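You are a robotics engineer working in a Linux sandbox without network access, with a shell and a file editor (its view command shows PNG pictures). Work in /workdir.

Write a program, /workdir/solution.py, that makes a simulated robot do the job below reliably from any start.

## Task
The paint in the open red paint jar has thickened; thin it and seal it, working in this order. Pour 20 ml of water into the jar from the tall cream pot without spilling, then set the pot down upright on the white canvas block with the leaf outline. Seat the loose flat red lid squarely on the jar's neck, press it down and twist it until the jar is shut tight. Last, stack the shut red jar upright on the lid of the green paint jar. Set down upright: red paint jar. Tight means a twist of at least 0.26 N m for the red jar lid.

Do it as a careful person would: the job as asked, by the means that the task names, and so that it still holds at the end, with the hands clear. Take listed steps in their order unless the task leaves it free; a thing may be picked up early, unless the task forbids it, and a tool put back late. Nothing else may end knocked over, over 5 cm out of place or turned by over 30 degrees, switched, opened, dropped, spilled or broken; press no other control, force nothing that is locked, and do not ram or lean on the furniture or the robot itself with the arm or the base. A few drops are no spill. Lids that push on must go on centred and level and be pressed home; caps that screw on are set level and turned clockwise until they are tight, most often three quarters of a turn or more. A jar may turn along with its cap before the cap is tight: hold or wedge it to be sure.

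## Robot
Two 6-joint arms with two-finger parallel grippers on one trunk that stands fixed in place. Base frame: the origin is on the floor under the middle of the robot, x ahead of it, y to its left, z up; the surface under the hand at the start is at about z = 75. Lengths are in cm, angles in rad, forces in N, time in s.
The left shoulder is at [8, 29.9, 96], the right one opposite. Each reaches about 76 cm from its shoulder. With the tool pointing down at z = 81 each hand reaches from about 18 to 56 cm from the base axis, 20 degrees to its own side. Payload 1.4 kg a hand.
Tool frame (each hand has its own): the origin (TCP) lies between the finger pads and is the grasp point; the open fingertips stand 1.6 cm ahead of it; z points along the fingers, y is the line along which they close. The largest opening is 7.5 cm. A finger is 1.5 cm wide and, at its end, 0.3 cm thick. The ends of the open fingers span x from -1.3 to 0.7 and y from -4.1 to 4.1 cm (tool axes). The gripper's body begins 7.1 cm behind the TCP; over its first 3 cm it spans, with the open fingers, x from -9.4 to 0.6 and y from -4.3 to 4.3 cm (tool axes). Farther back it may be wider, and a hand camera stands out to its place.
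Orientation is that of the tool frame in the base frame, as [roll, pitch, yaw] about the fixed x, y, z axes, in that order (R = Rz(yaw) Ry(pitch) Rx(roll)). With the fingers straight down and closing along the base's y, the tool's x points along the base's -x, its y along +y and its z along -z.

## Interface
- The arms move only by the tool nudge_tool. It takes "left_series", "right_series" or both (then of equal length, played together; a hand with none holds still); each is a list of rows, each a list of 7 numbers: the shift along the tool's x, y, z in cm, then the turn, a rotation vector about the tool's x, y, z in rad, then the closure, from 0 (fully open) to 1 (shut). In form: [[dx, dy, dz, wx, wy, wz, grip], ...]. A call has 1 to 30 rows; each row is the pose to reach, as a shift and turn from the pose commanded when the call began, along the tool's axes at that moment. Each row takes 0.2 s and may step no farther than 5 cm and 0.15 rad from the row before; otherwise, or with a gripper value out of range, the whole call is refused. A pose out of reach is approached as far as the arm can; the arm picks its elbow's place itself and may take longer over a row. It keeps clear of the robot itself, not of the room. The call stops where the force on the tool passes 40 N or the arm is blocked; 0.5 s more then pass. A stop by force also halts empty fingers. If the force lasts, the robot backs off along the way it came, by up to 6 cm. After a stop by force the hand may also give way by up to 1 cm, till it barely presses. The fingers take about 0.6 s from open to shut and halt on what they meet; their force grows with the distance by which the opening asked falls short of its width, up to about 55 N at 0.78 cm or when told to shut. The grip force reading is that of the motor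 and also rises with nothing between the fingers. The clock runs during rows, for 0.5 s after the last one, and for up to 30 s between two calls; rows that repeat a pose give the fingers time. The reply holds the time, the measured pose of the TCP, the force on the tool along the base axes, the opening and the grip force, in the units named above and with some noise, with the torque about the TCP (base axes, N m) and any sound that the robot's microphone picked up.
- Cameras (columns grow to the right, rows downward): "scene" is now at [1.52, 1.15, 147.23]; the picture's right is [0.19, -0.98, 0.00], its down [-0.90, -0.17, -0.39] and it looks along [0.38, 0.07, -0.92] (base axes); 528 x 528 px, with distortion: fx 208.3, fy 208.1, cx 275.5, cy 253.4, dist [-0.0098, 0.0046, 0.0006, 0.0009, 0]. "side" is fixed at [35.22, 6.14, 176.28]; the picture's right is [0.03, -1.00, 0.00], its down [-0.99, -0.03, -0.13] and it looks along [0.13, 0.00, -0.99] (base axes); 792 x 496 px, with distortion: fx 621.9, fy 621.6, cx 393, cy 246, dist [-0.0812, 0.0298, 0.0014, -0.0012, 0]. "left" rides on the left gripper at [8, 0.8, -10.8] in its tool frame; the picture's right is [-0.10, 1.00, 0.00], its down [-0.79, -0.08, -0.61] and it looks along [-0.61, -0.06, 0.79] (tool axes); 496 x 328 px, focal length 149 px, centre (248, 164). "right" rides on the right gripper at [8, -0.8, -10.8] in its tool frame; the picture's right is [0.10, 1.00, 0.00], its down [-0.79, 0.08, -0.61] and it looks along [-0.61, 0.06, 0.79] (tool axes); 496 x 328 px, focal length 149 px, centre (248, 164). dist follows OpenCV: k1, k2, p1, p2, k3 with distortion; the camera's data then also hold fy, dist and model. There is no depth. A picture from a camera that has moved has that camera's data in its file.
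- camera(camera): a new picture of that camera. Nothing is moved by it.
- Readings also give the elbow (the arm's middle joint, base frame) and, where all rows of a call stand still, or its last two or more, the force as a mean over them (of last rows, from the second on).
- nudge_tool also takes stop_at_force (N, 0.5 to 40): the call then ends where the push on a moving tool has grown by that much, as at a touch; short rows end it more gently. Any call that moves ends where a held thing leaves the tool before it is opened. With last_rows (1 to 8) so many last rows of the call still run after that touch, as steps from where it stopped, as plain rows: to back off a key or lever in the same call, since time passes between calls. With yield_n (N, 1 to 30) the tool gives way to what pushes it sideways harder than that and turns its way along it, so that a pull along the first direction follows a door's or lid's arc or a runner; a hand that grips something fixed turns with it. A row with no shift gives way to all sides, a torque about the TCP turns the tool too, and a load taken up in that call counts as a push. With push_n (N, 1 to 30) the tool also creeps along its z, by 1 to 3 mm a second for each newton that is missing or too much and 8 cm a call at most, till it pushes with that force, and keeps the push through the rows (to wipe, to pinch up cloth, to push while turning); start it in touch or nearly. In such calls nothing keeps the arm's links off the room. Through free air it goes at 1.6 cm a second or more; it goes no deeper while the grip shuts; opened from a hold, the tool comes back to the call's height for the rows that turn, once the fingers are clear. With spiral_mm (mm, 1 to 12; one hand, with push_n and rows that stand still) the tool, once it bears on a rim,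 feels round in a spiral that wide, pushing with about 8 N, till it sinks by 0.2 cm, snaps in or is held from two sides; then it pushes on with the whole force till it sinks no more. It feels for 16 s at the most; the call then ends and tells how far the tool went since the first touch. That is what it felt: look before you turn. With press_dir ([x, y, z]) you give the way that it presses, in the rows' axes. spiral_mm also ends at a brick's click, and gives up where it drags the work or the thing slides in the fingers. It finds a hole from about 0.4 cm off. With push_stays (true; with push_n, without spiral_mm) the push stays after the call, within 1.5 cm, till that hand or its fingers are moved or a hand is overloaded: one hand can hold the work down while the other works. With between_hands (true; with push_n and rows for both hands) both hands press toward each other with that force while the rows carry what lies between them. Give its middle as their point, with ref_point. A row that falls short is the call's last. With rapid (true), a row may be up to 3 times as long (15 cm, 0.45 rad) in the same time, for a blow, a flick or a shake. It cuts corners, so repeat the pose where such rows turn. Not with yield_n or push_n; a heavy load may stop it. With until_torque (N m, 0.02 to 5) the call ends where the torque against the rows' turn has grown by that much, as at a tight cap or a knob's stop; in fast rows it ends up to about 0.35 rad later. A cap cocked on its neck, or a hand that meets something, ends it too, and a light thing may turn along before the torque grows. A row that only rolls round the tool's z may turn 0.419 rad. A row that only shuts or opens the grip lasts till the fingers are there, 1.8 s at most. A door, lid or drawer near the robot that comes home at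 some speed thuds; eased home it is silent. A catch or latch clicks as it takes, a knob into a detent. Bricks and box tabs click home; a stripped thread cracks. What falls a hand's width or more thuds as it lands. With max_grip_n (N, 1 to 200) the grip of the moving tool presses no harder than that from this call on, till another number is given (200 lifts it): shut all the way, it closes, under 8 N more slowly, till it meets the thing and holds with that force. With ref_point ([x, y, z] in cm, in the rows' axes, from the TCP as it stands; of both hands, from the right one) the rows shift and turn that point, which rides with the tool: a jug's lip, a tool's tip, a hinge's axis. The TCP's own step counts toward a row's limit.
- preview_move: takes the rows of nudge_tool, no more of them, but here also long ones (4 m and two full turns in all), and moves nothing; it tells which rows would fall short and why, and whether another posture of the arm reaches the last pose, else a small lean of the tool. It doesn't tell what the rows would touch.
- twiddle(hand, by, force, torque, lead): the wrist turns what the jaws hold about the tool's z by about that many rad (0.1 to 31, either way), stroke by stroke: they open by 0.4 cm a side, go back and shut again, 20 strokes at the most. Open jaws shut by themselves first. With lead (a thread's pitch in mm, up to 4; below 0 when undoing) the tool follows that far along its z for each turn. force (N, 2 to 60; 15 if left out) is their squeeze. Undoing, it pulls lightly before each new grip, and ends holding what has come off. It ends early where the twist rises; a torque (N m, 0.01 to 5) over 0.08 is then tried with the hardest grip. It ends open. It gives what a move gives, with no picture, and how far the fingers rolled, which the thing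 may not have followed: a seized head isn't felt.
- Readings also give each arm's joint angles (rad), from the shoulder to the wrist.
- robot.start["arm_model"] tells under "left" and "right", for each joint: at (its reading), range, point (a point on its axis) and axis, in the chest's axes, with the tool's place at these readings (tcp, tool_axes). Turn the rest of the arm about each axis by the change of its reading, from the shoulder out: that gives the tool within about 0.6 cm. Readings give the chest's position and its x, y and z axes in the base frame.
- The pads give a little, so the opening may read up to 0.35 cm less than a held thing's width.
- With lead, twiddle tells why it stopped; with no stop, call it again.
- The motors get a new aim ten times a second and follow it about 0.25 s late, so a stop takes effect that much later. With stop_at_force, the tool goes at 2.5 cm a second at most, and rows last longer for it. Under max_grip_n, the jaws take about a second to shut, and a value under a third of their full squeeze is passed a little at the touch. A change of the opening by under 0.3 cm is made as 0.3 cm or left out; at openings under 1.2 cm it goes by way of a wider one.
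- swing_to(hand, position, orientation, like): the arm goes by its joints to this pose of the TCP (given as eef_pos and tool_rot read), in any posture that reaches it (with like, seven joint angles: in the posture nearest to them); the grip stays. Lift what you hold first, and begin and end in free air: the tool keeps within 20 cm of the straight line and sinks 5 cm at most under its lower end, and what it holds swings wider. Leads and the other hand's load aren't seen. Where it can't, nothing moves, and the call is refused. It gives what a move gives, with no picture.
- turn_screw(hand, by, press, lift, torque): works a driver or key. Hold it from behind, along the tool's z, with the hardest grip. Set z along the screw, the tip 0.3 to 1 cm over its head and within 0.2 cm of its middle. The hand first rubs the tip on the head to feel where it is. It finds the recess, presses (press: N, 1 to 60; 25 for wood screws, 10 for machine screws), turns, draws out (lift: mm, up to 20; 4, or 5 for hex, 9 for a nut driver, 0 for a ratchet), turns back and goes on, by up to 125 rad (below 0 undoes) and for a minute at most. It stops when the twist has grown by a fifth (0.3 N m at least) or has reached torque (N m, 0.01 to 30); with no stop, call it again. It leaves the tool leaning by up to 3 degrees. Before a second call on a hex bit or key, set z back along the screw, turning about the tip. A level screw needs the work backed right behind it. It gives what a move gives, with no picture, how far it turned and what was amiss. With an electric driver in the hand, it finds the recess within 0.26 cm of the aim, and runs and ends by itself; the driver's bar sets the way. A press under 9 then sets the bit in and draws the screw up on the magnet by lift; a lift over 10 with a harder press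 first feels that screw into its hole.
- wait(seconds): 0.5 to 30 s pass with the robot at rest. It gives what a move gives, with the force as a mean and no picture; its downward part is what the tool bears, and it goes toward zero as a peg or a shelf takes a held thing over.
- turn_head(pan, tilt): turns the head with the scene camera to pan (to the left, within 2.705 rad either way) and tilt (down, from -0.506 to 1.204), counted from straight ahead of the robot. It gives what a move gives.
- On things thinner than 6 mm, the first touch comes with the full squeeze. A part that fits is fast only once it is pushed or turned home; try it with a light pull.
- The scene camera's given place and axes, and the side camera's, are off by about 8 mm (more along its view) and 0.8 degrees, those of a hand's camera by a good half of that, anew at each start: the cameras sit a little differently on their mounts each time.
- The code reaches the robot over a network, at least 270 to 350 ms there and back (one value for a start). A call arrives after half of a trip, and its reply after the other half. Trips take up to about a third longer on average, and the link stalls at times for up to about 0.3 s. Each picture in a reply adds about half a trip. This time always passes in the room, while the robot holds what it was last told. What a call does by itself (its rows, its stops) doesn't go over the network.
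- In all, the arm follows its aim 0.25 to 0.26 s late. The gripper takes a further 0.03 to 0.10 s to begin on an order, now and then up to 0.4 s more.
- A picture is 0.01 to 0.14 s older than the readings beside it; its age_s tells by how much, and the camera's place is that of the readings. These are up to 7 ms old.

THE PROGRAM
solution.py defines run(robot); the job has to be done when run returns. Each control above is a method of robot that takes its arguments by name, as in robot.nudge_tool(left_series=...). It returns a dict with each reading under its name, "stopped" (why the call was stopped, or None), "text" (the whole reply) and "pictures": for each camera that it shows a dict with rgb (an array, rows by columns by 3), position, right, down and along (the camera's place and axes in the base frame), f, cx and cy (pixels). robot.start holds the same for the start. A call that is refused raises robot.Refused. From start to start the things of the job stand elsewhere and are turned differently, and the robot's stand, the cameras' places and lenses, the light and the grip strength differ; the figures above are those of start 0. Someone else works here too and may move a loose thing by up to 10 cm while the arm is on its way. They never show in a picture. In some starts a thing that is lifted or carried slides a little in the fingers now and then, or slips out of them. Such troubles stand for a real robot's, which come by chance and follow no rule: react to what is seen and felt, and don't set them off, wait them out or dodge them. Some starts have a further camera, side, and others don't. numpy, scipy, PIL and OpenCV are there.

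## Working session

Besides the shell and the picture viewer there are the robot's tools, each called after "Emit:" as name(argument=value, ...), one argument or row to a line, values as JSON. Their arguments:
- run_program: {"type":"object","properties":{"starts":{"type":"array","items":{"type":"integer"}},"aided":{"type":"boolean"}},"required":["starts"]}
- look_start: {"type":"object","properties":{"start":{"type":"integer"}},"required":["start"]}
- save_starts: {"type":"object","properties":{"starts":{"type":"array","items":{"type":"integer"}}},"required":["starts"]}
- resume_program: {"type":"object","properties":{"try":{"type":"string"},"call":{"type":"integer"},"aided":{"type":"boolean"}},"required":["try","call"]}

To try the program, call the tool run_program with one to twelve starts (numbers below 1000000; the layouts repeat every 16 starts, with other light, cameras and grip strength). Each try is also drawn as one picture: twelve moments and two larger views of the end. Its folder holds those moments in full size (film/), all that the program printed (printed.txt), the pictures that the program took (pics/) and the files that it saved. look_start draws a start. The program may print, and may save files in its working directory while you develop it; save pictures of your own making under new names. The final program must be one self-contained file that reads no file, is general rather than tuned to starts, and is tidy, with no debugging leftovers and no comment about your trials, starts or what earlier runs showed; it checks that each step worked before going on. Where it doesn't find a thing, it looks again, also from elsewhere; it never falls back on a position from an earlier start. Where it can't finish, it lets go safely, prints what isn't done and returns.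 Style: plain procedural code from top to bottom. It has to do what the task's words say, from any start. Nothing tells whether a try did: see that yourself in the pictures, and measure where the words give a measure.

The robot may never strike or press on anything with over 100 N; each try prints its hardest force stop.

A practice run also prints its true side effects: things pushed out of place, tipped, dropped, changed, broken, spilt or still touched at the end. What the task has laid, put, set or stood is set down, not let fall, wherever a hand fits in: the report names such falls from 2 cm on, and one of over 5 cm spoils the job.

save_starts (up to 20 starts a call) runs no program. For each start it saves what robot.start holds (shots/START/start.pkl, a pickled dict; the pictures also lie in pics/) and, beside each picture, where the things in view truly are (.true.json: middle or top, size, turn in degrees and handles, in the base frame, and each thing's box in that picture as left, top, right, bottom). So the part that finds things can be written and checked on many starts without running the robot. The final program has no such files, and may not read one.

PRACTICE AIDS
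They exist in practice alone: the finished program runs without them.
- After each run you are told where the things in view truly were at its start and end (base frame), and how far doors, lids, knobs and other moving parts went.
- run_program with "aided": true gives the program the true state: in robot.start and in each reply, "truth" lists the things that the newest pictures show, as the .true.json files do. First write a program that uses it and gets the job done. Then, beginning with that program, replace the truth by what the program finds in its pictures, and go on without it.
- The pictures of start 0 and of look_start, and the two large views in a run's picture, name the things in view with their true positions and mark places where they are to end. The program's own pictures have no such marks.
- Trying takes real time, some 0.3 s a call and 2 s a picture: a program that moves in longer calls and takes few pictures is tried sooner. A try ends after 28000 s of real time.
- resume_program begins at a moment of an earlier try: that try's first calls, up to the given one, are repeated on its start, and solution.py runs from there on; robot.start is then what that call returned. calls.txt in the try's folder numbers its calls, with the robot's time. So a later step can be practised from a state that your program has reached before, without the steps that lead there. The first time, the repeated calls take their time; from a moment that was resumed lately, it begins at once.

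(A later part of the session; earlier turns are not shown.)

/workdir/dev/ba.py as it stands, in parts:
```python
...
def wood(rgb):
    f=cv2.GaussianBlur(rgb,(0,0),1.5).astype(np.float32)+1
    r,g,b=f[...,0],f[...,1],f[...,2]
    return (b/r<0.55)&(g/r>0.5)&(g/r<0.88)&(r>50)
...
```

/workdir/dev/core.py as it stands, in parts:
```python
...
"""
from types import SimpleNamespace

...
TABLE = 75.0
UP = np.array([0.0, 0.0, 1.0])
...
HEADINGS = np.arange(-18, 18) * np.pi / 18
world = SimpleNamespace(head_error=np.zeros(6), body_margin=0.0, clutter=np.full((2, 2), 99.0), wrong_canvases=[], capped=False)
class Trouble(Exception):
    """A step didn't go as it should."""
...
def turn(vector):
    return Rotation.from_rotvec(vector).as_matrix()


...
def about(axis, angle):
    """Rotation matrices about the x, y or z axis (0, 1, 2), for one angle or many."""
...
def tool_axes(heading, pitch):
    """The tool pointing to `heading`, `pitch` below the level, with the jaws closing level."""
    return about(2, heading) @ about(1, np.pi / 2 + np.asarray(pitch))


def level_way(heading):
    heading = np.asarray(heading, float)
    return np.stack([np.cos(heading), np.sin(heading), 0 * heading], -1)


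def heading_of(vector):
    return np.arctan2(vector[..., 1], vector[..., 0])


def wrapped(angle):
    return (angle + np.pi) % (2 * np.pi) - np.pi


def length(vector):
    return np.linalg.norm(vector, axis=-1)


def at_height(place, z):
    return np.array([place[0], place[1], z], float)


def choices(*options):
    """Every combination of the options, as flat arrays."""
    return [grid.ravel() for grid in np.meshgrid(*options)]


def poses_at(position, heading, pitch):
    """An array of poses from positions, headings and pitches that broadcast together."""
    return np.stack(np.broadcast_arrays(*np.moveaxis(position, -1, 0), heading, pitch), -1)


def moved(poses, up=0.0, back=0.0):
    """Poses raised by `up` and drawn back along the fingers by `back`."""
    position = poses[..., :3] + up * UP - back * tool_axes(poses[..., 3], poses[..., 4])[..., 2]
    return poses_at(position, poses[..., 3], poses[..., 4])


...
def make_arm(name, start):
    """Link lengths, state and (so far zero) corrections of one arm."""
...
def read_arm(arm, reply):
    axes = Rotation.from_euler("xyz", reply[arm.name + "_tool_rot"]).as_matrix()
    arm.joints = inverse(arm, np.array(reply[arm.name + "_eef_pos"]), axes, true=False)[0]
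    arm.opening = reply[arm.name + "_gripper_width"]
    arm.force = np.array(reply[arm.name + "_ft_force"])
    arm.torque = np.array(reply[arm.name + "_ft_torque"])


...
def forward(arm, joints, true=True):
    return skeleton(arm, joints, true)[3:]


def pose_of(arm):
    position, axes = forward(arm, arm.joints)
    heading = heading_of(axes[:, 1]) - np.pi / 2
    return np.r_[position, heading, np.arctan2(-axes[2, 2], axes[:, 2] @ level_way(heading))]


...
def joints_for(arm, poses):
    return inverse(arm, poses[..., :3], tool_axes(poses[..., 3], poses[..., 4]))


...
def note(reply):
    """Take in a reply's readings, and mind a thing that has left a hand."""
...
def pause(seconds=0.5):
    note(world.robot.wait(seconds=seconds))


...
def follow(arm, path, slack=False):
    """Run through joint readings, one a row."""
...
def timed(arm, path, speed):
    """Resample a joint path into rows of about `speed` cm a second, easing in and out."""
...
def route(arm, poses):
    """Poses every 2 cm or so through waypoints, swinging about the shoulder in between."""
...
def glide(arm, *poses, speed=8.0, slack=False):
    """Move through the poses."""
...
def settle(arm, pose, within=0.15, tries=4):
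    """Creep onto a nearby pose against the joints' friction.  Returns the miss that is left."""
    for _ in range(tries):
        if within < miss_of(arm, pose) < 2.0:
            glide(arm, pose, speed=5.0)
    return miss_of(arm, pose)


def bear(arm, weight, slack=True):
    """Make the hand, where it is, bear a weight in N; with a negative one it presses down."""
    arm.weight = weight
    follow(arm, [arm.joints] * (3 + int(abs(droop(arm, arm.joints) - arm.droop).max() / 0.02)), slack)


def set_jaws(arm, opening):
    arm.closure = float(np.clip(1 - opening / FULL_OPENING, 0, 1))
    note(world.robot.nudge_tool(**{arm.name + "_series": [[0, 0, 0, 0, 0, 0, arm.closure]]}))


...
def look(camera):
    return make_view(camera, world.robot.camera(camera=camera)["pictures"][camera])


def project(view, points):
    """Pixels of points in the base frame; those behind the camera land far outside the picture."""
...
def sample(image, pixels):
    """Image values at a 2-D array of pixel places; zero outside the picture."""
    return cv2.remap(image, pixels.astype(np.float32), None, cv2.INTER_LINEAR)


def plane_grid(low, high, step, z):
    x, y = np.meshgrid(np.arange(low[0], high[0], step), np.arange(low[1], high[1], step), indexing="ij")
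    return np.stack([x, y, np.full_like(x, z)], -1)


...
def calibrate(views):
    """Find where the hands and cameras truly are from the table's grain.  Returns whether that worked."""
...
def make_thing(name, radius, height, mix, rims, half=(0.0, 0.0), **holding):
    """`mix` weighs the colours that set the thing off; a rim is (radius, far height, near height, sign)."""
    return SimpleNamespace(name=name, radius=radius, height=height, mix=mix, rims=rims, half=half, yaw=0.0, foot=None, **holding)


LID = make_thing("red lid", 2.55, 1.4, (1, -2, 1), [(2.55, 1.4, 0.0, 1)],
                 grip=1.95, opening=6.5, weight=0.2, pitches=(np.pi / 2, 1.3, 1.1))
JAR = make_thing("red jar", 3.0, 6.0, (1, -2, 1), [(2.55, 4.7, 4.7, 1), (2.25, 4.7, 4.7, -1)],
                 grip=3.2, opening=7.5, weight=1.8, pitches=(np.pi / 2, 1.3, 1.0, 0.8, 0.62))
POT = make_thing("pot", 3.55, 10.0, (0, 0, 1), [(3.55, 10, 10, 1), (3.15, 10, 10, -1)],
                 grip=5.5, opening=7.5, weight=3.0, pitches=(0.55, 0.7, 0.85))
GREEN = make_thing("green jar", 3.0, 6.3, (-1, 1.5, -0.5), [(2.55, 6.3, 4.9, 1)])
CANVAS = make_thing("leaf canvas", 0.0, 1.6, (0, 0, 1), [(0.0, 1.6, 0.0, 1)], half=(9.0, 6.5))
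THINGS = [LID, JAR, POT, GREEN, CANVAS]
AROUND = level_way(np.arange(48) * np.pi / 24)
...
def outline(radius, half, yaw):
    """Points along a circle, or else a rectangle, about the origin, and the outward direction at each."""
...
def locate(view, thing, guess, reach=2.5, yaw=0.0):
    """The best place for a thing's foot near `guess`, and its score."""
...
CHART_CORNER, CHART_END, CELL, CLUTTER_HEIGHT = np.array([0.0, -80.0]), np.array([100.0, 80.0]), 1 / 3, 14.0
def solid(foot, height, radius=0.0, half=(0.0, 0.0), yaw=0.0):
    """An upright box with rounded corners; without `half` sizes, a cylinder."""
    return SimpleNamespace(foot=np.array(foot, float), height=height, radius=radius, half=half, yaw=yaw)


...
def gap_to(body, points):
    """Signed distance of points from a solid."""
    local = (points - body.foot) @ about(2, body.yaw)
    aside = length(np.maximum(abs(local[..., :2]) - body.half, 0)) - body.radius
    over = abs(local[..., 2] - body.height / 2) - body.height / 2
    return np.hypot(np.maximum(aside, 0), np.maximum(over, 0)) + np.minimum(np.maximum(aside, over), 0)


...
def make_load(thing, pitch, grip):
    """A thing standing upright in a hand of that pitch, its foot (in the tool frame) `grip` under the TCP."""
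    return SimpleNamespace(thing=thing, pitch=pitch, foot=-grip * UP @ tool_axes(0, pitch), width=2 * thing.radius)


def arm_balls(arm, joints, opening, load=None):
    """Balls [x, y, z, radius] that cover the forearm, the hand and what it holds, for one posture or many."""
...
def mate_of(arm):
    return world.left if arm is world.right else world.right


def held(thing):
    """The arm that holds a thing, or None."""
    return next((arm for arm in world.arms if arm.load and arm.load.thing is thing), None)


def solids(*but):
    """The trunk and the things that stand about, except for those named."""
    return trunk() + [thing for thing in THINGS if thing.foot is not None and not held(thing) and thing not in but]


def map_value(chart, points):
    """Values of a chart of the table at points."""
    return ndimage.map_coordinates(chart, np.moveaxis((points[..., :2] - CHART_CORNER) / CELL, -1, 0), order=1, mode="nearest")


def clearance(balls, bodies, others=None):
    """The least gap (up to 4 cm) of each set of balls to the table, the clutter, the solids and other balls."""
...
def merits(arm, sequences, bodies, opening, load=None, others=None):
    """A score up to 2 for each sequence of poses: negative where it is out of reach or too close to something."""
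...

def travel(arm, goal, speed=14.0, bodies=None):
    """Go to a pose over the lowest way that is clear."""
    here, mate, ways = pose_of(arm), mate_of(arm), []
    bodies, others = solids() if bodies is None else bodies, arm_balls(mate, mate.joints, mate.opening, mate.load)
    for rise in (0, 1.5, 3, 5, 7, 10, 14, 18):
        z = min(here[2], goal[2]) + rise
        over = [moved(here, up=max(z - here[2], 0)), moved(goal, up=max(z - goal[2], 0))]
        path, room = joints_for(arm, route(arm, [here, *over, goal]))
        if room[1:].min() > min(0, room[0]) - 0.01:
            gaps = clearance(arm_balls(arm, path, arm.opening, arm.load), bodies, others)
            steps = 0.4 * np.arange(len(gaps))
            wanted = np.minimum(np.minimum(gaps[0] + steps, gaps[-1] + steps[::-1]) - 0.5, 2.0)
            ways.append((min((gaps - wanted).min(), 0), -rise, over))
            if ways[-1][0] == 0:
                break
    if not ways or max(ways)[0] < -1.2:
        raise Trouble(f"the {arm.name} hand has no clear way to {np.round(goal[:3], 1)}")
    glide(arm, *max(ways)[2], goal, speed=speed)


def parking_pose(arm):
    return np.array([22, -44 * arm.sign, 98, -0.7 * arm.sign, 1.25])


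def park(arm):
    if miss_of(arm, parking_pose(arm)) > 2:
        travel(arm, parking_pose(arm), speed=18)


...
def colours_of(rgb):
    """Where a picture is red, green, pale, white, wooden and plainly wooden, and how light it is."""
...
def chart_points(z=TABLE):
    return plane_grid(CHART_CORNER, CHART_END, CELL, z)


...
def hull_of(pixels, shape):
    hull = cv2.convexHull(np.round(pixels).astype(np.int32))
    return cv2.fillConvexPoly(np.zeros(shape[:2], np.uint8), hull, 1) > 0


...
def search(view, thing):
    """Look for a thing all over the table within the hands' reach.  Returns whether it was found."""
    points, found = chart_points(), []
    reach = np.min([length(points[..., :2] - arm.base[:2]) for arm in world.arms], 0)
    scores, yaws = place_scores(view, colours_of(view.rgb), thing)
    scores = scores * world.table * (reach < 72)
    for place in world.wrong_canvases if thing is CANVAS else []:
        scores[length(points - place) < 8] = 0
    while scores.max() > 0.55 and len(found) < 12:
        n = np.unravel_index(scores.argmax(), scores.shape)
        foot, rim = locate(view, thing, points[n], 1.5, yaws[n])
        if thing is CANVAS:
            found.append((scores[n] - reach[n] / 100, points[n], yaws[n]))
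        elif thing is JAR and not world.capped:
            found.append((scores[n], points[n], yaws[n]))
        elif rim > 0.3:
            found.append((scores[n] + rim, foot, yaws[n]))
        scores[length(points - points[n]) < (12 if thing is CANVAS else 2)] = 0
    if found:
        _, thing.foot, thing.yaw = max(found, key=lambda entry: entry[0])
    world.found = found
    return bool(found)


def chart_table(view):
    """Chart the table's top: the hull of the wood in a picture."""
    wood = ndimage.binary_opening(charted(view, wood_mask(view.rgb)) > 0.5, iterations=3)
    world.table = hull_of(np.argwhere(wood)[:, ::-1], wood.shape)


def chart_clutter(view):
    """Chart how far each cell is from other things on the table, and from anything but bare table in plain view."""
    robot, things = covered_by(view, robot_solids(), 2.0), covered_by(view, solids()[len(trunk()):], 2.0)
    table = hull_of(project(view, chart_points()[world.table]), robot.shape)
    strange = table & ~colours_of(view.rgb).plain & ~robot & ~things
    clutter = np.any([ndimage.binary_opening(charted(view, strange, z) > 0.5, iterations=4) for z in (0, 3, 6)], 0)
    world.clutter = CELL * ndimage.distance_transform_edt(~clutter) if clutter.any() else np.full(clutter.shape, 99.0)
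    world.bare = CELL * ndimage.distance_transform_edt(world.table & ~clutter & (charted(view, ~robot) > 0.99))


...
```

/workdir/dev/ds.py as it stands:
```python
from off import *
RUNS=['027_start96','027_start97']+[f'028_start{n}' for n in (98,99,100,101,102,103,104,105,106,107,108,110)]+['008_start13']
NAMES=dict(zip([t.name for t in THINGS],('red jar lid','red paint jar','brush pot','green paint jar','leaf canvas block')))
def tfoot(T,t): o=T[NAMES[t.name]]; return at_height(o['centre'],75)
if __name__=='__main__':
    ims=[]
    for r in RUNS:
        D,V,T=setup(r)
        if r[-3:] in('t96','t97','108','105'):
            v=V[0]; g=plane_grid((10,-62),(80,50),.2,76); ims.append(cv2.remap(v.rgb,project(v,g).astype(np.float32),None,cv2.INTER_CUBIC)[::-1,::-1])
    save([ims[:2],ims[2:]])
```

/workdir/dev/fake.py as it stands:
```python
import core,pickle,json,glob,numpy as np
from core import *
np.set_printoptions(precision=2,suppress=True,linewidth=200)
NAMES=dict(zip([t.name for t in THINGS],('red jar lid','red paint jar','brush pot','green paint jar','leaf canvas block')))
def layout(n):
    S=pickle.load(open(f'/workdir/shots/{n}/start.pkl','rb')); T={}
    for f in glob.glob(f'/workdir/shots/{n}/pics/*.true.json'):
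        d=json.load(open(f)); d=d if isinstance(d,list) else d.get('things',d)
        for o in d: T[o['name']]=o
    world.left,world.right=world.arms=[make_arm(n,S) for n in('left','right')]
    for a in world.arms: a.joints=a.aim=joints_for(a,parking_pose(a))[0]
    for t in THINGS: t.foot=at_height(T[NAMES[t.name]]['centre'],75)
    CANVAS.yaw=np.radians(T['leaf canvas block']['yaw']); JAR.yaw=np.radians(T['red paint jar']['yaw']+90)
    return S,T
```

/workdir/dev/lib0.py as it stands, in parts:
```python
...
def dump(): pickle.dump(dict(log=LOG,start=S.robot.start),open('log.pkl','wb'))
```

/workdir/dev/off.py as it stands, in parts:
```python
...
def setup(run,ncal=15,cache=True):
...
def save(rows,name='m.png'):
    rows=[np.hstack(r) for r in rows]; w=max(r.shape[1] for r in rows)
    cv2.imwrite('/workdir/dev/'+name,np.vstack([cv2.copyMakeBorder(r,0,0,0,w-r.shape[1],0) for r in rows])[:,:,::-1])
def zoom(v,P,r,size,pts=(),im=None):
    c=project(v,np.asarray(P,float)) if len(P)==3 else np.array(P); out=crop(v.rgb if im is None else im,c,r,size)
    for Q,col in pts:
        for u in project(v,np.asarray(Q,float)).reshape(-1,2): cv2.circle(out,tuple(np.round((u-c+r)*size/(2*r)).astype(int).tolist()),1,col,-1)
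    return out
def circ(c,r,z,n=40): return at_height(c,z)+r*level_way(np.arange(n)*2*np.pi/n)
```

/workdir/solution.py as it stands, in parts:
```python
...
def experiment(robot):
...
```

```bash
cd /workdir/dev && python3 - <<'E'
s=open('p3_find.py').read()
a=s.index("LID = make_thing"); b=s.index("GREEN = make")
s=s[:a]+'''LID = make_thing("red lid", 2.55, 1.4, (1, -2, 1), [(2.55, 1.4, 0.0, 1)],
                 grip=1.95, opening=6.5, weight=0.2, pitches=(np.pi / 2, 1.3, 1.1), slant=np.pi / 2)
JAR = make_thing("red jar", 3.0, 6.0, (1, -2, 1), [(2.55, 4.7, 4.7, 1), (2.25, 4.7, 4.7, -1)],
                 grip=3.2, opening=7.5, weight=1.8, pitches=(np.pi / 2, 1.3, 1.0, 0.8, 0.64), slant=np.pi / 2)
POT = make_thing("pot", 3.55, 10.0, (0, 0, 1), [(3.55, 10, 10, 1), (3.15, 10, 10, -1)],
                 grip=5.5, opening=7.5, weight=3.0, pitches=(0.55, 0.7, 0.85, 1.1, 1.35), slant=0.55)
'''+s[b:]
s+='''

def bare_side(view, foot):
    """The heading of the middle of the jar's side that has no label, from where its paint shows through the wall."""
    wall = foot + 2.95 * AROUND + np.array([0.7, 1.0, 1.3, 1.6])[:, None, None] * UP
    red = sample(colours_of(view.rgb).red.astype(np.float32), project(view, wall)).mean(0)
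    rays = view.position - wall[0]
    facing = np.maximum((rays * AROUND).sum(1) / length(rays[:, :2]) - 0.35, 0)
    fits = np.where(AROUND @ AROUND.T > 0.09, 1, -1) @ (facing * (red - 0.5))
    return heading_of(np.exp(4 * (fits - fits.max())) @ AROUND)


def drawn_round(view, canvas):
    """Whether a canvas plainly shows a round drawing, where a leaf would be long and narrow."""
    local = plane_grid(1.4 - np.array(canvas.half), np.array(canvas.half) - 1.4, 0.1, canvas.height)
    grey = sample(view.rgb[..., 1].astype(np.float32), project(view, canvas.foot + local @ about(2, canvas.yaw).T))
    paper = ndimage.grey_closing(grey, 7)
    marks = local[(ndimage.minimum_filter(paper, 9) > 0.8 * np.percentile(paper, 80)) & (grey < 0.96 * paper)]
    world.spread = np.sqrt(np.linalg.eigvalsh(np.cov(marks[:, :2].T))) if len(marks) > 100 else None
    return len(marks) > 100 and np.divide(*np.linalg.eigvalsh(np.cov(marks[:, :2].T))) > 0.65
'''
open('p3_find.py','w').write(s)

s=open('p4_plan.py').read()
a=s.index("def travel("); b=s.index("def parking_pose")
s=s[:a]+'''def travel(arm, goal, speed=14.0):
    """Go to a pose by a clear way; with a load, rather round things than over them."""
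    here, mate, ways = pose_of(arm), mate_of(arm), []
    bodies, others = solids(), arm_balls(mate, mate.joints, mate.opening, mate.load)
    rises, detours = choices((0, 1.5, 3, 5, 7, 10, 14, 18), (0, -5, 5, -10, 10, -15, 15))
    for n in np.argsort(rises * (4 if arm.load else 1) + 0.8 * abs(detours), kind="stable"):
        z = min(here[2], goal[2]) + rises[n]
        vias = [moved(here, up=max(z - here[2], 0)), moved(goal, up=max(z - goal[2], 0))]
        if detours[n]:
            direct, aside = route(arm, vias), level_way(heading_of(goal - here) + np.pi / 2)
            vias[1:1] = [direct[int(part * len(direct))] + np.r_[detours[n] * aside, 0, 0] for part in (0.3, 0.7)]
        poses = route(arm, [here, *vias, goal])
        path, room = joints_for(arm, poses)
        if room[1:].min() > min(0, room[0]) - 0.01 and not (arm.load and over_edge(poses)):
            gaps = clearance(arm_balls(arm, path, arm.opening, arm.load), bodies, others)
            steps = 0.4 * np.arange(len(gaps))
            wanted = np.minimum(np.minimum(gaps[0] + steps, gaps[-1] + steps[::-1]) - 0.5, 1.6 if arm.load else 2.0)
            ways.append((min((gaps - wanted).min(), 0), vias))
            if ways[-1][0] == 0:
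                break
    lack, vias = max(ways, key=lambda way: way[0], default=(-9, None))
    if lack < -1.2:
        raise Trouble(f"the {arm.name} hand has no clear way to {np.round(goal[:3], 1)}")
    glide(arm, *vias, goal, speed=speed)


def over_edge(poses):
    """Whether a way comes closer to the table's edge than its ends lie."""
    margins = map_value(world.table, poses)
    return margins.min() < min(margins[0], margins[-1], 5) - 1


'''+s[b:]
open('p4_plan.py','w').write(s)

s=open('p6_survey.py').read()
s=s.replace("scores * world.table * (reach < 72)","scores * (world.table > 0) * (reach < 72)")
s=s.replace('''    """Chart the table's top: the hull of the wood in a picture."""''','''    """Chart how far each cell lies within the table's top, which is the hull of the wood in a picture."""''')
s=s.replace("world.table = hull_of(np.argwhere(wood)[:, ::-1], wood.shape)","world.table = CELL * ndimage.distance_transform_edt(hull_of(np.argwhere(wood)[:, ::-1], wood.shape))")
s=s.replace("chart_points()[world.table])","chart_points()[world.table > 0])").replace("edt(world.table & ~clutter","edt((world.table > 0) & ~clutter")
s=s.replace("    world.found = found\n","")
s+='''

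def viewpoints(arm):
    """Poses from which a hand's camera sees the table from many sides."""
    reach, bearing, heading, pitch, z = np.array([
        (34, 0.35, 0.0, 1.45, 93), (40, 0.6, 0.95, 1.3, 91), (38, 0.75, -0.95, 1.4, 92), (53, 0.7, 0.0, 0.95, 91),
        (41, 0.6, -0.8, 0.9, 91), (42, 0.5, 0.7, 0.9, 91), (42, 0.85, 0.0, 1.5, 90)]).T
    places = at_height(arm.base, 0) + reach[:, None] * level_way(arm.sign * bearing) + z[:, None] * UP
    return poses_at(places, arm.sign * (bearing + heading), pitch)


def sweep_to(arm, pose):
    """Go to a pose by the joints' shortest way, high over the table."""
    follow(arm, timed(arm, np.linspace(arm.joints, joints_for(arm, pose)[0], 12), 16))


def overview(pan=0.0):
    note(world.robot.turn_head(pan=pan, tilt=1.0))
    return look("scene")


def hand_views():
    """Pictures of the table from each hand's viewpoints in turn."""
    for arm in world.arms:
        for pose in viewpoints(arm):
            sweep_to(arm, pose)
            pause()
            yield look(arm.name)
        sweep_to(arm, parking_pose(arm))


def survey(things):
    """Find things on the table, from elsewhere if need be, and chart the rest."""
    for arm in world.arms:
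        park(arm)
    first = overview()
    chart_table(first)
    for thing in things:
        thing.foot = None
    for view in chain([first], map(overview, (-0.5, 0.5)), hand_views()):
        missing = [thing.name for thing in things if thing.foot is None and not search(view, thing)]
        if not missing:
            break
    for arm in world.arms:
        park(arm)
    chart_clutter(first)
    if missing:
        raise Trouble("not found: " + ", ".join(missing))
'''
open('p6_survey.py','w').write("\n\n"+s)
s=open('p1_arm.py').read()
s=s.replace("from types import","from itertools import chain\nfrom types import")
open('p1_arm.py','w').write(s)
E
cat > p5_hand.py <<'E'
# ---------------------------------------------------------------- taking things and setting them down

APPROACH, CARRYING_HEIGHT, CARRYING_SPEED = 7.5, 1.3, 7.0


def lookout(arm, thing, near):
    """A pose close to `near` from which the hand's camera looks down on a thing with nothing in between."""
    top, load = thing.foot + thing.height * UP, arm.load
    heading, back, rise, pitch = choices(np.r_[HEADINGS, near[3]], (-6, -3, 0, 4, 8), (4, 6, 8) if load else (6, 8),
                                         [load.pitch] if load else (0.8, 1.0, 1.3, np.pi / 2))
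    places = top + rise[:, None] * UP - back[:, None] * level_way(heading)
    poses, axes = placing_pose(load, places, heading) if load else poses_at(places, heading, pitch), tool_axes(heading, pitch)
    rays = top - poses[:, :3] - axes @ arm.mount[0]
    local = (rays[:, None] @ axes @ arm.mount[1])[:, 0]
    flatness = np.maximum(0.8 - np.arctan2(-rays[:, 2], length(rays[:, :2])), 0)
    costs = 2 * abs(wrapped(heading - near[3])) + abs(pitch - near[4]) + 0.2 * length(rays) + (3 if load else 5) * flatness
    usable = np.flatnonzero(abs(local[:, 1] / local[:, 2] + 0.475) < 0.375)
    for n in usable[np.argsort(costs[usable])]:
        lines = np.linspace(top + outline(thing.radius, thing.half, thing.yaw)[0][::4], top - rays[n], 20)[1:]
        screens = solids(thing) + ([solid(places[n], load.thing.height, load.thing.radius)] if load else [])
        hidden = np.min([gap_to(body, lines) for body in screens], (0, 1)) < 0.2
        if hidden.mean() < (0.4 if thing is CANVAS else 0.1) and merits(arm, poses[n, None, None], solids(), arm.opening, load)[0] > 0.8:
            return poses[n]
    raise Trouble(f"the {arm.name} hand can't get a look at the {thing.name}")


def sight(arm, thing, near=None):
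    """Look closely at a thing and correct its place.  Returns the view."""
    if not mate_of(arm).load:
        park(mate_of(arm))
    near = np.r_[thing.foot, heading_of(thing.foot - arm.base), 1.0] if near is None else near
    travel(arm, lookout(arm, thing, near), CARRYING_SPEED if arm.load else 14)
    pause()
    view = look(arm.name)
    yaws = thing.yaw + np.array((-0.1, -0.05, 0, 0.05, 0.1) if thing is CANVAS else (0,))
    foot, score, yaw = max([(*locate(view, thing, thing.foot, yaw=yaw), yaw) for yaw in yaws], key=lambda fit: fit[1])
    print(f"sight {thing.name} {foot} moved {foot - thing.foot} score {score:.2f}")  #DEV
    if score < 0.2:
        raise Trouble(f"the {thing.name} isn't where it was")
    thing.foot, thing.yaw = foot, bare_side(view, foot) if thing is JAR else yaw
    return view


def nearest_arms(place):
    return sorted(world.arms, key=lambda arm: length(place - arm.base))


def drawn_back(thing, poses, share=1.0):
    """Poses on the way by which the fingers come to a thing and leave it."""
    way = tool_axes(poses[..., 3], np.minimum(poses[..., 4], thing.slant))[..., 2]
    return poses_at(poses[..., :3] - share * APPROACH * way, poses[..., 3], poses[..., 4])


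def placing_pose(load, foot, heading):
    """The pose in which a load stands upright at `foot`."""
    return poses_at(foot - tool_axes(heading, load.pitch) @ load.foot, heading, load.pitch)


def handholds(arm, load, feet):
    """Merits, by place and heading, of taking up a load that stands at one of `feet`, or of leaving it there."""
    thing, poses = load.thing, placing_pose(load, np.array(feet)[:, None], HEADINGS)
    free = merits(arm, np.stack([drawn_back(thing, poses, share) for share in (0, 0.5, 1)], 2), solids(thing), thing.opening)
    laden = merits(arm, moved(poses, up=2)[:, :, None], solids(thing), load.width, load)
    awkward = 0.1 * abs(wrapped(HEADINGS - heading_of(poses[..., :3] - arm.base)))
    return np.minimum(free, laden) + 0.2 - awkward


def pick_up(arm, load, heading):
    """Take a thing in the planned way and lift it a little."""
    thing = load.thing
    set_jaws(arm, thing.opening)
    sight(arm, thing, placing_pose(load, thing.foot, heading))
    grasp = placing_pose(load, thing.foot, heading)
    travel(arm, drawn_back(thing, grasp))
    glide(arm, drawn_back(thing, grasp, 0.6), speed=6)
    settle(arm, drawn_back(thing, grasp, 0.6))
    glide(arm, grasp, speed=4)
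    if settle(arm, grasp) > 0.8:
        raise Trouble(f"the {arm.name} hand didn't get to the {thing.name}")
    set_jaws(arm, 0)
    if not -0.6 < arm.opening - load.width < 0.3:
        raise Trouble(f"the {arm.name} hand missed the {thing.name}")
    arm.load, arm.weight = load, thing.weight
    glide(arm, moved(grasp, up=CARRYING_HEIGHT), speed=3)


def set_down(arm, foot, heading):
    """Stand what the hand holds at `foot`, let go and draw back."""
    thing, pose = arm.load.thing, placing_pose(arm.load, foot, heading)
    travel(arm, moved(pose, up=CARRYING_HEIGHT), CARRYING_SPEED)
    settle(arm, moved(pose, up=CARRYING_HEIGHT))
    glide(arm, moved(pose, up=0.2), speed=2)
    settle(arm, moved(pose, up=0.2), within=0.25, tries=2)
    bear(arm, -3)
    print(f"set down {thing.name}: {pose_of(arm) - pose}")  #DEV
    if pose_of(arm)[2] < pose[2] - 0.7:
        bear(arm, thing.weight)
        glide(arm, moved(pose, up=CARRYING_HEIGHT), speed=4)
        raise Trouble(f"nothing took the weight of the {thing.name}")
    bear(arm, 0)
    arm.load, thing.foot = None, foot
    set_jaws(arm, thing.opening)
    glide(arm, *[drawn_back(thing, pose_of(arm), share) for share in (0.5, 1)], speed=5)


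def bare_spots(thing, gap=3.0):
    """Places on the table within reach where a thing can stand with that gap all round."""
    spots = plane_grid((10, -60), (70, 60), 2, TABLE).reshape(-1, 3)
    gaps = np.min([map_value(world.bare, spots), *(gap_to(body, spots + 0.5 * UP) for body in solids(thing))], 0)
    return spots[gaps > thing.radius + gap]


def best_move(thing, start, feet, yaw=None):
    """The best way to carry a thing from `start`, or from the hand that has it, to one of `feet`, or None.

    The first of `feet` is preferred, and with `yaw` a way that leaves the thing turned so.
    """
    holder, best = held(thing) if start is None else None, None
    for arm in [holder] if holder else world.arms:
        for load in [arm.load] if holder else [make_load(thing, pitch, thing.grip) for pitch in thing.pitches]:
            taking = np.full(len(HEADINGS), 2.0) if holder else handholds(arm, load, [start])[0]
            if taking.max() < 0:
                continue
            leaving = handholds(arm, load, feet) - 0.12 * length(feet - feet[0])[:, None]
            scores = taking[:, None, None] + leaving + 2
            if yaw is not None:
                scores = scores - np.maximum(abs(wrapped(thing.yaw + HEADINGS - HEADINGS[:, None] - yaw)) - 0.2, 0)[:, None]
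            scores[(taking < 0)[:, None, None] | (leaving < -5)] = -9
            i, n, j = np.unravel_index(scores.argmax(), scores.shape)
            if scores.max() > (best.score if best else -9):
                best = SimpleNamespace(score=scores.max(), arm=arm, load=load, taking=HEADINGS[i], foot=feet[n], leaving=HEADINGS[j])
    return best


def take_for(thing, feet, yaw=None):
    """Get a thing into a hand that can stand it at one of `feet`, by way of a bare spot if need be.  Returns the move."""
    start = None if held(thing) else thing.foot
    move = best_move(thing, start, np.array(feet), yaw)
    if not move:
        here, spots = pose_of(held(thing))[:3] if held(thing) else thing.foot, bare_spots(thing)
        for spot in spots[np.argsort(length(spots - at_height(here, TABLE)) + 0.5 * length(spots - feet[0]))[:120:2]]:
            if best_move(thing, start, spot[None]) and best_move(thing, spot, np.array(feet)):
                bring(thing, [spot])
                move = best_move(thing, thing.foot, np.array(feet), yaw)
                break
    if not move:
        raise Trouble(f"no hand can bring the {thing.name} to {np.round(feet[0], 1)}")
    if not held(thing):
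        pick_up(move.arm, move.load, move.taking)
    return move


def bring(thing, feet, yaw=None):
    """Stand a thing at one of `feet`.  Returns the arm that did it."""
    move = take_for(thing, feet, yaw)
    set_down(move.arm, move.foot, move.leaving)
    return move.arm
E
cat > p7_pour.py <<'E'


# ---------------------------------------------------------------- pouring

TILTS = np.array([0.0, 0.3, 0.6, 0.9, 1.15, 1.3, 1.47])


def pouring_poses(load, foot, heading, swing, tilt, gap=0.0):
    """Poses that roll the held pot over the near rim of the jar at `foot`, till its lip is low over the mouth."""
    tilt = np.asarray(tilt, float)
    heading = heading - swing * np.interp(tilt, (0, 0.9), (1, 0))
    gap, overhang = gap + np.interp(tilt, (0, 1.15), (1.5, 0.7)), np.interp(tilt, (0, 1.15, 1.5), (5.7, 3.65, 3.15))
    ahead = overhang * np.sin(tilt) - gap * np.cos(tilt) - 2.6
    up = overhang * np.cos(tilt) + gap * np.sin(tilt) + JAR.height
    lip = foot + ahead[..., None] * level_way(heading) + up[..., None] * UP
    in_hand = load.foot + np.array([POT.radius, 0, POT.height]) @ tool_axes(0, load.pitch)
    return poses_at(lip - tool_axes(heading, load.pitch + tilt) @ in_hand, heading, load.pitch + tilt)


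def watching_pose(arm, foot, side, others):
    """A pose from which the camera looks level at the jar from that side, clear of the other arm's balls, or None."""
    distance, height, askew, pitch = choices((15, 18, 21, 24), (4.0, 5.5), (-0.75, -0.55, 0.55, 0.75), (0.5, 0.65, 0.8))
    eyes = foot + distance[:, None] * level_way(side) + height[:, None] * UP
    poses = poses_at(eyes - tool_axes(side + np.pi + askew, pitch) @ arm.mount[0], side + np.pi + askew, pitch)
    bodies = solids(JAR, POT)
    scores = merits(arm, poses[:, None], solids(JAR) + [solid(foot, JAR.height, JAR.radius + 1)], 0.0, others=others)
    lines = np.linspace(foot + 2 * UP + 2.5 * AROUND[::12, None], eyes, 12).transpose(2, 0, 1, 3).reshape(len(eyes), -1, 3)
    clear = np.min([gap_to(body, lines).min(1) for body in bodies], 0) > 0.3
    scores = np.where(clear & (scores > 1.2), scores + 4 - distance * np.cos(askew) / 6 - height / 10, 0)
    return poses[scores.argmax()] if scores.max() > 0 else None


def pouring_plan(pourer, load, foot, bare):
    """How to pour into the jar at `foot` while the other hand watches it, from near the heading `bare` if given; or None."""
    headings, swings = choices(HEADINGS, (-0.8, -0.4, 0.0, 0.4, 0.8))
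    poses = pouring_poses(load, foot, headings[:, None], swings[:, None], TILTS)
    scores = merits(pourer, poses, solids(JAR, POT), load.width, load) - 0.1 * abs(swings)
    for n in np.argsort(-scores)[:min(4, (scores > 1.0).sum())]:
        others = arm_balls(pourer, joints_for(pourer, poses[n])[0], load.width, load)
        sides = headings[n] + np.array([0.7, -0.7, 0.45, -0.45, 0.95, -0.95, 0.2, -0.2])
        if bare is not None:
            sides = [side for side in sorted(sides, key=lambda side: abs(wrapped(side - bare))) if abs(wrapped(side - bare)) < 0.6]
        for side in sides:
            watching = watching_pose(mate_of(pourer), foot, side, others)
            if watching is not None:
                return SimpleNamespace(pourer=pourer, load=load, foot=foot, heading=headings[n], swing=swings[n], side=side, watching=watching)
    return None


def work_spots(capper):
    """Bare spots for the jar, those first that suit both the hand that will cap it and the other one."""
    spots = bare_spots(JAR)
    misfit = abs(length(spots[:, :2] - capper.base[:2]) - 41) + abs(length(spots[:, :2] - mate_of(capper).base[:2]) - 47)
    return spots[np.argsort(misfit)[:80]]


def canvas_places():
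    """Places on the canvas for the pot, the middle first."""
    along, across = choices((0, -1.5, 1.5, -3, 3), (0, -1.3, 1.3))
    return CANVAS.foot + np.c_[along, across, np.full(len(along), CANVAS.height)] @ about(2, CANVAS.yaw).T


def plan_pouring():
    """Choose the hand and grip for the pot and the place and turn for the jar, as it stands if that will do."""
    grips = []
    for arm in world.arms:
        for pitch in POT.pitches[:3]:
            load = make_load(POT, pitch, POT.grip)
            taking, leaving = handholds(arm, load, [POT.foot])[0], handholds(arm, load, canvas_places())
            if taking.max() > 0.8:
                grips.append((taking.max() + max(leaving.max(), 0) - pitch, arm, load, HEADINGS[taking.argmax()]))
    places = [(JAR.foot, JAR.yaw)] + [(spot, None) for spot in work_spots(nearest_arms(LID.foot)[0])]
    for _, arm, load, taking in sorted(grips, key=lambda grip: -grip[0]):
        for foot, bare in places:
            plan = pouring_plan(arm, load, foot, bare)
            if plan:
                plan.taking, plan.ready = taking, bare is not None
                return plan
    raise Trouble("no way to pour from the pot into the jar")
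E
cat > build.sh <<'E'
#!/bin/bash
# build.sh [experiment.py]  -> dev build ; build.sh final -> clean build ; build.sh core -> only core.py
cd /workdir/dev; cat p[0-9]_*.py > core.py
if [ "$1" = core ]; then exit; fi
if [ "$1" = final ]; then grep -v '#DEV' core.py > ../solution.py; else cat core.py $1 devwrap.py > ../solution.py; fi
python3 -m py_compile ../solution.py; rm -rf ../__pycache__
E
cat >> fake.py <<'E'
import os
def charts(n):
    """table/clutter charts from a recorded run of the same layout, or a plain table"""
    import off,ds
    r=[r for r in ds.RUNS[:-1] if int(r.split('start')[1])%16==n]
    f=f'cache/chart{n}.pkl'
    if not os.path.exists(f):
        D,V,T=off.setup(r[0] if r else ds.RUNS[3 if n==13 else 6]); v=V[0]
        for a in world.arms: read_arm(a,D['log'][v.call-2]['reply'])
        for t in THINGS: t.foot=None
        chart_table(v); [search(v,t) for t in THINGS]; chart_clutter(v)
        pickle.dump((world.table,world.clutter,world.bare),open(f,'wb'))
    world.table,world.clutter,world.bare=pickle.load(open(f,'rb')); world.head_error=np.zeros(6)
E
cat > t26.py <<'E'
from fake import *
import time
for n in range(16):
    charts(n); layout(n); t0=time.time()
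    p=plan_pouring(); s=f'{n} {p.pourer.name} p{p.load.pitch} {p.foot[:2]} rdy {p.ready} h{np.degrees(p.heading):.0f} sw{p.swing} side {np.degrees(p.side):.0f} w{p.watching} {time.time()-t0:.1f}s'
    if not p.ready:
        m=best_move(JAR,JAR.foot,p.foot[None],p.side)
        s+=f' | {m.arm.name} {m.load.pitch:.2f} sc {m.score:.1f} off {np.degrees(wrapped(JAR.yaw+m.leaving-m.taking-p.side)):.0f}' if m else ' | none'
    print(s)
E
./build.sh core; python3 t26.py
```

```text
0 right p0.55 [38  6] rdy False h140 sw0.4 side 180 w[29.29 -3.71 78.79  5.54  0.65] 0.3s | left 0.80 sc 6.3 off 9
1 left p0.7 [41.3 -1.4] rdy True h-140 sw-0.4 side -180 w[32.34  8.22 80.78  0.75  0.5 ] 0.2s
2 left p0.55 [32  8] rdy False h-100 sw0.0 side -126 w[32.75 -5.67 80.87  0.2   0.5 ] 0.4s | left 1.57 sc 6.1 off -9
3 left p0.55 [32  8] rdy False h-100 sw-0.4 side -60 w[46.34  0.4  82.25  1.35  0.5 ] 0.3s | left 0.80 sc 5.7 off 32
4 right p0.55 [34 -2] rdy False h110 sw0.0 side 70 w[45.7   5.19 80.86  5.11  0.5 ] 0.2s | right 1.30 sc 5.4 off -6
5 right p0.55 [38  4] rdy False h140 sw0.4 side 180 w[29.32 -5.78 78.85  5.54  0.65] 0.2s | left 1.57 sc 6.1 off 11
6 left p0.55 [49.6 34.4] rdy True h-80 sw-0.4 side -134 w[34.39 32.77 82.2   1.55  0.5 ] 0.3s
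7 right p0.55 [ 42 -10] rdy False h100 sw0.4 side 140 w[ 29.06 -11.71  76.85   4.84   0.8 ] 0.2s | left 1.00 sc 6.4 off -9
8 left p0.55 [41.2 10.4] rdy True h-120 sw-0.4 side -94 w[48.74 -3.7  78.75  0.75  0.65] 0.3s
9 left p0.55 [42  2] rdy False h-130 sw-0.4 side -90 w[50.57 -8.52 80.26  0.82  0.65] 0.3s | left 0.80 sc 5.9 off 11
10 left p0.55 [32  6] rdy False h-100 sw-0.4 side -126 w[32.72 -7.75 80.86  0.2   0.5 ] 0.4s | left 1.57 sc 6.1 off -3
11 left p0.55 [34  8] rdy False h-100 sw0.0 side -60 w[48.28  0.41 82.19  1.35  0.5 ] 0.3s | left 1.00 sc 6.4 off 10
12 right p0.85 [46.6 -4.5] rdy True h130 sw0.4 side 184 w[ 38.57 -14.81  80.83   5.61   0.5 ] 0.1s
13 left p0.55 [37.1  8.5] rdy True h-100 sw-0.4 side -60 w[49.74  3.54 80.75  1.35  0.5 ] 0.3s
14 right p0.55 [40  2] rdy False h140 sw0.4 side 180 w[31.11 -7.63 76.82  5.54  0.8 ] 0.3s | left 1.57 sc 5.8 off -30
15 left p0.55 [38  4] rdy False h-130 sw-0.4 side -90 w[46.61 -9.66 80.92  0.82  0.5 ] 0.3s | left 0.80 sc 6.4 off -4
```

```bash
cd /workdir/dev && sed -i 's/max(leaving.max(), 0) - pitch, arm/max(leaving.max(), 0) - pitch - length(CANVAS.foot - arm.base) \/ 100, arm/' p7_pour.py && cat > p9_run.py <<'E'


# ---------------------------------------------------------------- the job

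def wake_up(robot):
    """Clear the view, then find out from pictures of the table where the hands and cameras truly are."""
    world.robot = robot
    world.left, world.right = world.arms = [make_arm(name, robot.start) for name in ("left", "right")]
    for arm in world.arms:
        if pose_of(arm)[2] < 95:
            sweep_to(arm, pose_of(arm) + (-3, 0, 7, 0, 0))
        sweep_to(arm, parking_pose(arm))
    views = [overview()]
    for _ in range(2):
        views += hand_views()
        if calibrate(views):
            return
    raise Trouble("the pictures of the table don't agree")


def check_canvas():
    """Make sure from close by that the canvas found is the one with the leaf."""
    if drawn_round(sight(nearest_arms(CANVAS.foot)[0], CANVAS), CANVAS):
        world.wrong_canvases.append(CANVAS.foot)
        raise Trouble("that canvas shows no leaf")


def ready_jar():
    """Stand the jar where it can be filled, its bare side towards the watching hand.  Returns the plan for pouring."""
    arm = nearest_arms(JAR.foot)[0]
    for _ in range(4):
        sight(arm, JAR)
        plan = plan_pouring()
        print(f"plan {plan.pourer.name} p{plan.load.pitch} {plan.foot} {plan.ready} h {plan.heading:.2f} sw {plan.swing} side {plan.side:.2f} bare {JAR.yaw:.2f}")  #DEV
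        if plan.ready:
            return plan
        arm = bring(JAR, [plan.foot], plan.side)
    raise Trouble("the jar can't be stood ready for pouring")
E
cat > x0.py <<'E'

for _t,_n in zip(THINGS,('red jar lid','red paint jar','brush pot','green paint jar','leaf canvas block')): _t.tname=_n
def foot(n):
    o=world.robot.truth[n]; return at_height(o['centre'],o['foot_top_z'][0])
def tr(*things):
    T=world.robot.truth
    if T: print('   ',*[f"{t.name} {T[t.tname]['centre']} y{T[t.tname]['yaw']:.0f} t{T[t.tname]['tilt']} "+str({k:v for k,v in T[t.tname].items() if k not in('size','box','name','centre','yaw','tilt','foot_top_z')} or '') for t in things if t.tname in T])
def st(a,tag=''):
    p,R=forward(a,a.joints); print(tag,a.name[0],pose_of(a),'roll %.3f'%R[2,1],'F',a.force,'T',a.torque,'w',a.opening)
def dump(plan):
    """practice only: empty the pot onto the table, so that the spill report tells what was left"""
    R=plan.pourer; park(mate_of(R))
    for f in sorted(bare_spots(JAR,2),key=lambda f:length(f-at_height(pose_of(R),75))):
        if length(f-JAR.foot)<9: continue
        H,S=choices(HEADINGS,(-.8,0,.8)); T=np.r_[TILTS,1.7]
        m=merits(R,pouring_poses(R.load,f,H[:,None],S[:,None],T),solids(POT),7,R.load)
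        if m.max()>0:
            P=pouring_poses(R.load,f,H[m.argmax()],S[m.argmax()],T); travel(R,P[0]); glide(R,*P[1:],speed=14); pause(4); return
E
cat > e13.py <<'E'
def experiment(robot):
    wake_up(robot); survey(THINGS); check_canvas(); print('spread',world.spread); p=ready_jar(); tr(JAR)
    R,L=p.pourer,mate_of(p.pourer); w=p.watching
    pick_up(R,p.load,p.taking)
    PP=lambda t,gap=0: pouring_poses(R.load,JAR.foot,p.heading,p.swing,t,gap)
    sight(L,JAR,w); set_jaws(L,0); travel(L,w); settle(L,w); pause(); look(L.name)
    travel(R,PP(0.),speed=7); pause(); look(L.name)
    glide(R,*PP([.3,.6,.9,1.1],.6),speed=10); settle(R,PP(1.1,.6)); st(R); pause(); look(L.name); look(R.name); look('scene')
    for t in (1.2,1.25,1.3,1.34,1.38):
        glide(R,PP(t),speed=6); st(R,f'{t} {PP(t)}'); look(L.name); pause(2); look(L.name)
    look('scene')
    glide(R,*PP([1.15,.9,.6,.3,0]),speed=12); look(L.name); pause(2); look(L.name); tr(JAR,POT)
    dump(p)
E
cat x0.py e13.py > e.py; ./build.sh e.py
```

```text
(no output)
```

Emit:
run_program(
  starts=[103,104],
  aided=true,
)

```text
start 103: the program crashed; ended at 215 s after 97 calls; force stops 0; side effects: brush pot is still touched; picture: runs/032_start103/film.png
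truly, at the start (base frame, cm): brush pot middle [47.6, -19.7, 80.0], turned 22.0 degrees; red paint jar middle [43.5, 7.5, 78.0], turned 51.0 degrees; leaf canvas block middle [37.4, -36.8, 75.8], turned -58.0 degrees; green paint jar middle [58.0, -10.7, 78.0], turned -45.0 degrees; red jar lid middle [37.0, -2.7, 75.7], turned 180.0 degrees; green jar lid middle [58.0, -10.7, 80.6], turned -45.0 degrees
truly, at the end (base frame, cm): brush pot middle [47.7, -19.8, 81.6], turned 21.0 degrees; red paint jar middle [41.5, -10.5, 78.0], turned -109.0 degrees; leaf canvas block middle [37.4, -36.8, 75.8], turned -58.0 degrees; green paint jar middle [58.0, -10.7, 78.0], turned -45.0 degrees; green jar lid middle [58.0, -10.7, 80.6], turned -45.0 degrees; red jar lid middle [37.0, -2.7, 75.7], turned 180.0 degrees; juice cup middle [68.6, -21.0, 79.9], turned 180.0 degrees; yellow jar lid middle [68.0, -11.9, 80.6], turned -36.0 degrees; yellow paint jar middle [68.0, -11.9, 78.0], turned -36.0 degrees; water bottle middle [78.2, -30.6, 89.4], turned 158.0 degrees; green bottle cap middle [78.2, -30.6, 103.3], turned 158.0 degrees; bottle side tripod leg middle [77.2, -48.8, 76.3], turned to -0.0 degrees (shut 0.0, open 72.0); pink rinse cup middle [86.9, -41.1, 80.0], turned 180.0 degrees
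truly, parts that move: bottle side tripod leg turns from 0 (shut) to 72 (open) degrees: -0 at the start, -0 to -0 on the way, -0 at the end; back tripod leg turns from 0 (shut) to 72 (open) degrees: -0 at the start, -0 to -0 on the way, -0 at the end; camera swivel turns from -90 (shut) to 90 (open) degrees: -0 at the start, -0 to -0 on the way, -0 at the end; camera head turns from -30 (shut) to 30 (open) degrees: -0 at the start, -0 to -0 on the way, -0 at the end
#48 calibration: 105 pairs of pictures agree within 0.48 px
#53 sight leaf canvas [ 37.84 -36.61  75.  ] moved [-0.16 -0.28  0.  ] score 0.56
#53 spread [1.62 3.03]
#57 sight red jar [43.39  8.06 75.  ] moved [0.06 0.06 0.  ] score 0.53
#57 plan right p0.55 [ 42 -10  75] False h 1.92 sw 0.4 side 2.62 bare -0.68
#63 sight red jar [43.45  8.44 75.  ] moved [0.06 0.38 0.  ] score 0.51
#79 set down red jar: [-0.1  -0.06 -0.22 -0.01  0.  ]
#85 sight red jar [ 41.68 -10.06  75.  ] moved [-0.32 -0.06  0.  ] score 0.44
#85 plan right p0.7 [ 41.68 -10.06  75.  ] True h 1.92 sw 0.4 side 0.97 bare 0.59
#85     red jar [41.5, -10.5, 78.0] y-109 t0 
#89 sight pot [ 47.98 -19.25  75.  ] moved [ 0.06 -0.14  0.  ] score 0.64
#97   [97] left hand out of reach, approached as far as the arm can : row 29 (row 29: the arm would meet the other arm; short by 0.5 cm and 0.017 rad)
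#97 cpu 17
Traceback (most recent call last):
  File "solution.py", line 1199, in run
    try: _main(rec)
         ~~~~~^^^^^
  File "solution.py", line 1154, in experiment
    sight(L,JAR,w); set_jaws(L,0); travel(L,w); settle(L,w); pause(); look(L.name)
    ~~~~~^^^^^^^^^
  File "solution.py", line 722, in sight
    travel(arm, lookout(arm, thing, near), CARRYING_SPEED if arm.load else 14)
    ~~~~~~^^^^^^^^^^^^^^^^^^^^^^^^^^^^^^^^^^^^^^^^^^^^^^^^^^^^^^^^^^^^^^^^^^^^
  File "solution.py", line 673, in travel
    glide(arm, *vias, goal, speed=speed)
    ~~~~~^^^^^^^^^^^^^^^^^^^^^^^^^^^^^^^
  File "solution.py", line 266, in glide
    follow(arm, timed(arm, path, speed), slack)
    ~~~~~~^^^^^^^^^^^^^^^^^^^^^^^^^^^^^^^^^^^^^
  File "solution.py", line 237, in follow
    raise Trouble(f"the {arm.name} arm " + (reply["stopped"] or "fell short"))
<run_path>.Trouble: the left arm fell short

start 104: the program crashed; ended at 340 s after 156 calls; force stops 0; side effects: none; picture: runs/032_start104/film.png
truly, at the start (base frame, cm): brush pot middle [31.6, -4.1, 80.0], turned -95.0 degrees; red paint jar middle [41.2, 10.4, 78.0], turned 177.0 degrees; leaf canvas block middle [41.0, -23.9, 75.8], turned -162.0 degrees; green paint jar middle [54.2, 7.0, 78.0], turned -45.0 degrees; red jar lid middle [33.2, 15.0, 75.7], turned -180.0 degrees; green jar lid middle [54.2, 7.0, 80.6], turned -45.0 degrees; yellow jar lid middle [64.2, 5.8, 80.6], turned -36.0 degrees; yellow paint jar middle [64.2, 5.8, 78.0], turned -36.0 degrees
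truly, at the end (base frame, cm): brush pot middle [31.6, -4.1, 80.0], turned -95.0 degrees; red paint jar middle [38.3, 4.0, 78.0], turned 33.0 degrees; leaf canvas block middle [41.0, -23.9, 75.8], turned -162.0 degrees; green paint jar middle [54.2, 7.0, 78.0], turned -45.0 degrees; red jar lid middle [33.2, 15.0, 75.7], turned -180.0 degrees; green jar lid middle [54.2, 7.0, 80.6], turned -45.0 degrees; yellow jar lid middle [64.2, 5.8, 80.6], turned -36.0 degrees; yellow paint jar middle [64.2, 5.8, 78.0], turned -36.0 degrees; juice cup middle [73.6, -16.0, 79.9], turned 180.0 degrees
truly, parts that move: bottle side tripod leg turns from 0 (shut) to 72 (open) degrees: -0 at the start, -0 to -0 on the way, -0 at the end
#48 calibration: 105 pairs of pictures agree within 0.49 px
#53 sight leaf canvas [ 40.21 -24.26  75.  ] moved [-0.46 -0.26  0.  ] score 0.53
#53 spread [1.83 2.74]
#57 sight red jar [40.95 10.23 75.  ] moved [-0.38 -0.1   0.  ] score 0.50
#57 plan right p0.7 [38  4 75] False h 2.44 sw 0.4 side 1.74 bare -0.60
#61 sight red jar [41.17 10.45 75.  ] moved [0.22 0.22 0.  ] score 0.52
#74 set down red jar: [-0.1   0.28 -0.08 -0.   -0.01]
#80 sight red jar [38.14  4.7  75.  ] moved [0.14 0.7  0.  ] score 0.50
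#80 plan right p0.7 [38  4 75] False h 2.44 sw 0.4 side 1.74 bare -0.65
#84 sight red jar [38.04  4.64 75.  ] moved [-0.1  -0.06  0.  ] score 0.52
#99 set down red jar: [-0.21  0.11 -0.19 -0.    0.01]
#105 sight red jar [38.02  4.3  75.  ] moved [0.02 0.3  0.  ] score 0.48
#105 plan right p0.7 [38  4 75] False h 2.44 sw 0.4 side 1.74 bare -0.70
#109 sight red jar [37.92  4.18 75.  ] moved [-0.1  -0.12  0.  ] score 0.53
#125 set down red jar: [-0.27  0.2  -0.07  0.01  0.01]
#131 sight red jar [37.72  4.26 75.  ] moved [-0.28  0.26  0.  ] score 0.52
#131 plan right p0.7 [38  4 75] False h 2.44 sw 0.4 side 1.74 bare -0.71
#135 sight red jar [37.62  4.16 75.  ] moved [-0.1 -0.1  0. ] score 0.55
#153 set down red jar: [ 0.07 -0.14  0.09 -0.   -0.  ]
#156 cpu 20
Traceback (most recent call last):
  File "solution.py", line 1199, in run
    try: _main(rec)
         ~~~~~^^^^^
  File "solution.py", line 1150, in experiment
    wake_up(robot); survey(THINGS); check_canvas(); print('spread',world.spread); p=ready_jar(); tr(JAR)
                                                                                    ~~~~~~~~~^^
  File "solution.py", line 1130, in ready_jar
    raise Trouble("the jar can't be stood ready for pouring")
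<run_path>.Trouble: the jar can't be stood ready for pouring
```

```bash
cd /workdir/dev && cat > t27.py <<'E'
from ds import *
rows=[]
for r in ('032_start103','032_start104'):
    D,V,T=setup(r); row=[]; row2=[]
    for v in V[17:23]:
        if not v.arm: continue
        f,s=locate(v,JAR,tfoot(v.truth,JAR)); b=np.radians(v.truth['red paint jar']['yaw']+90); az=heading_of(v.position-f)
        im=zoom(v,f+2.5*UP,38,200,[(circ(f,2.95,76.2,24),(0,255,0))]); cv2.putText(im,'%d %.0f'%(v.call,np.degrees(wrapped(b-az))),(2,14),0,.5,(255,255,0),1); row.append(im)
    rows.append(row)
save(rows)
E
python3 t27.py
```

```text
calibration: 105 pairs of pictures agree within 0.48 px
calibration: 105 pairs of pictures agree within 0.49 px
```

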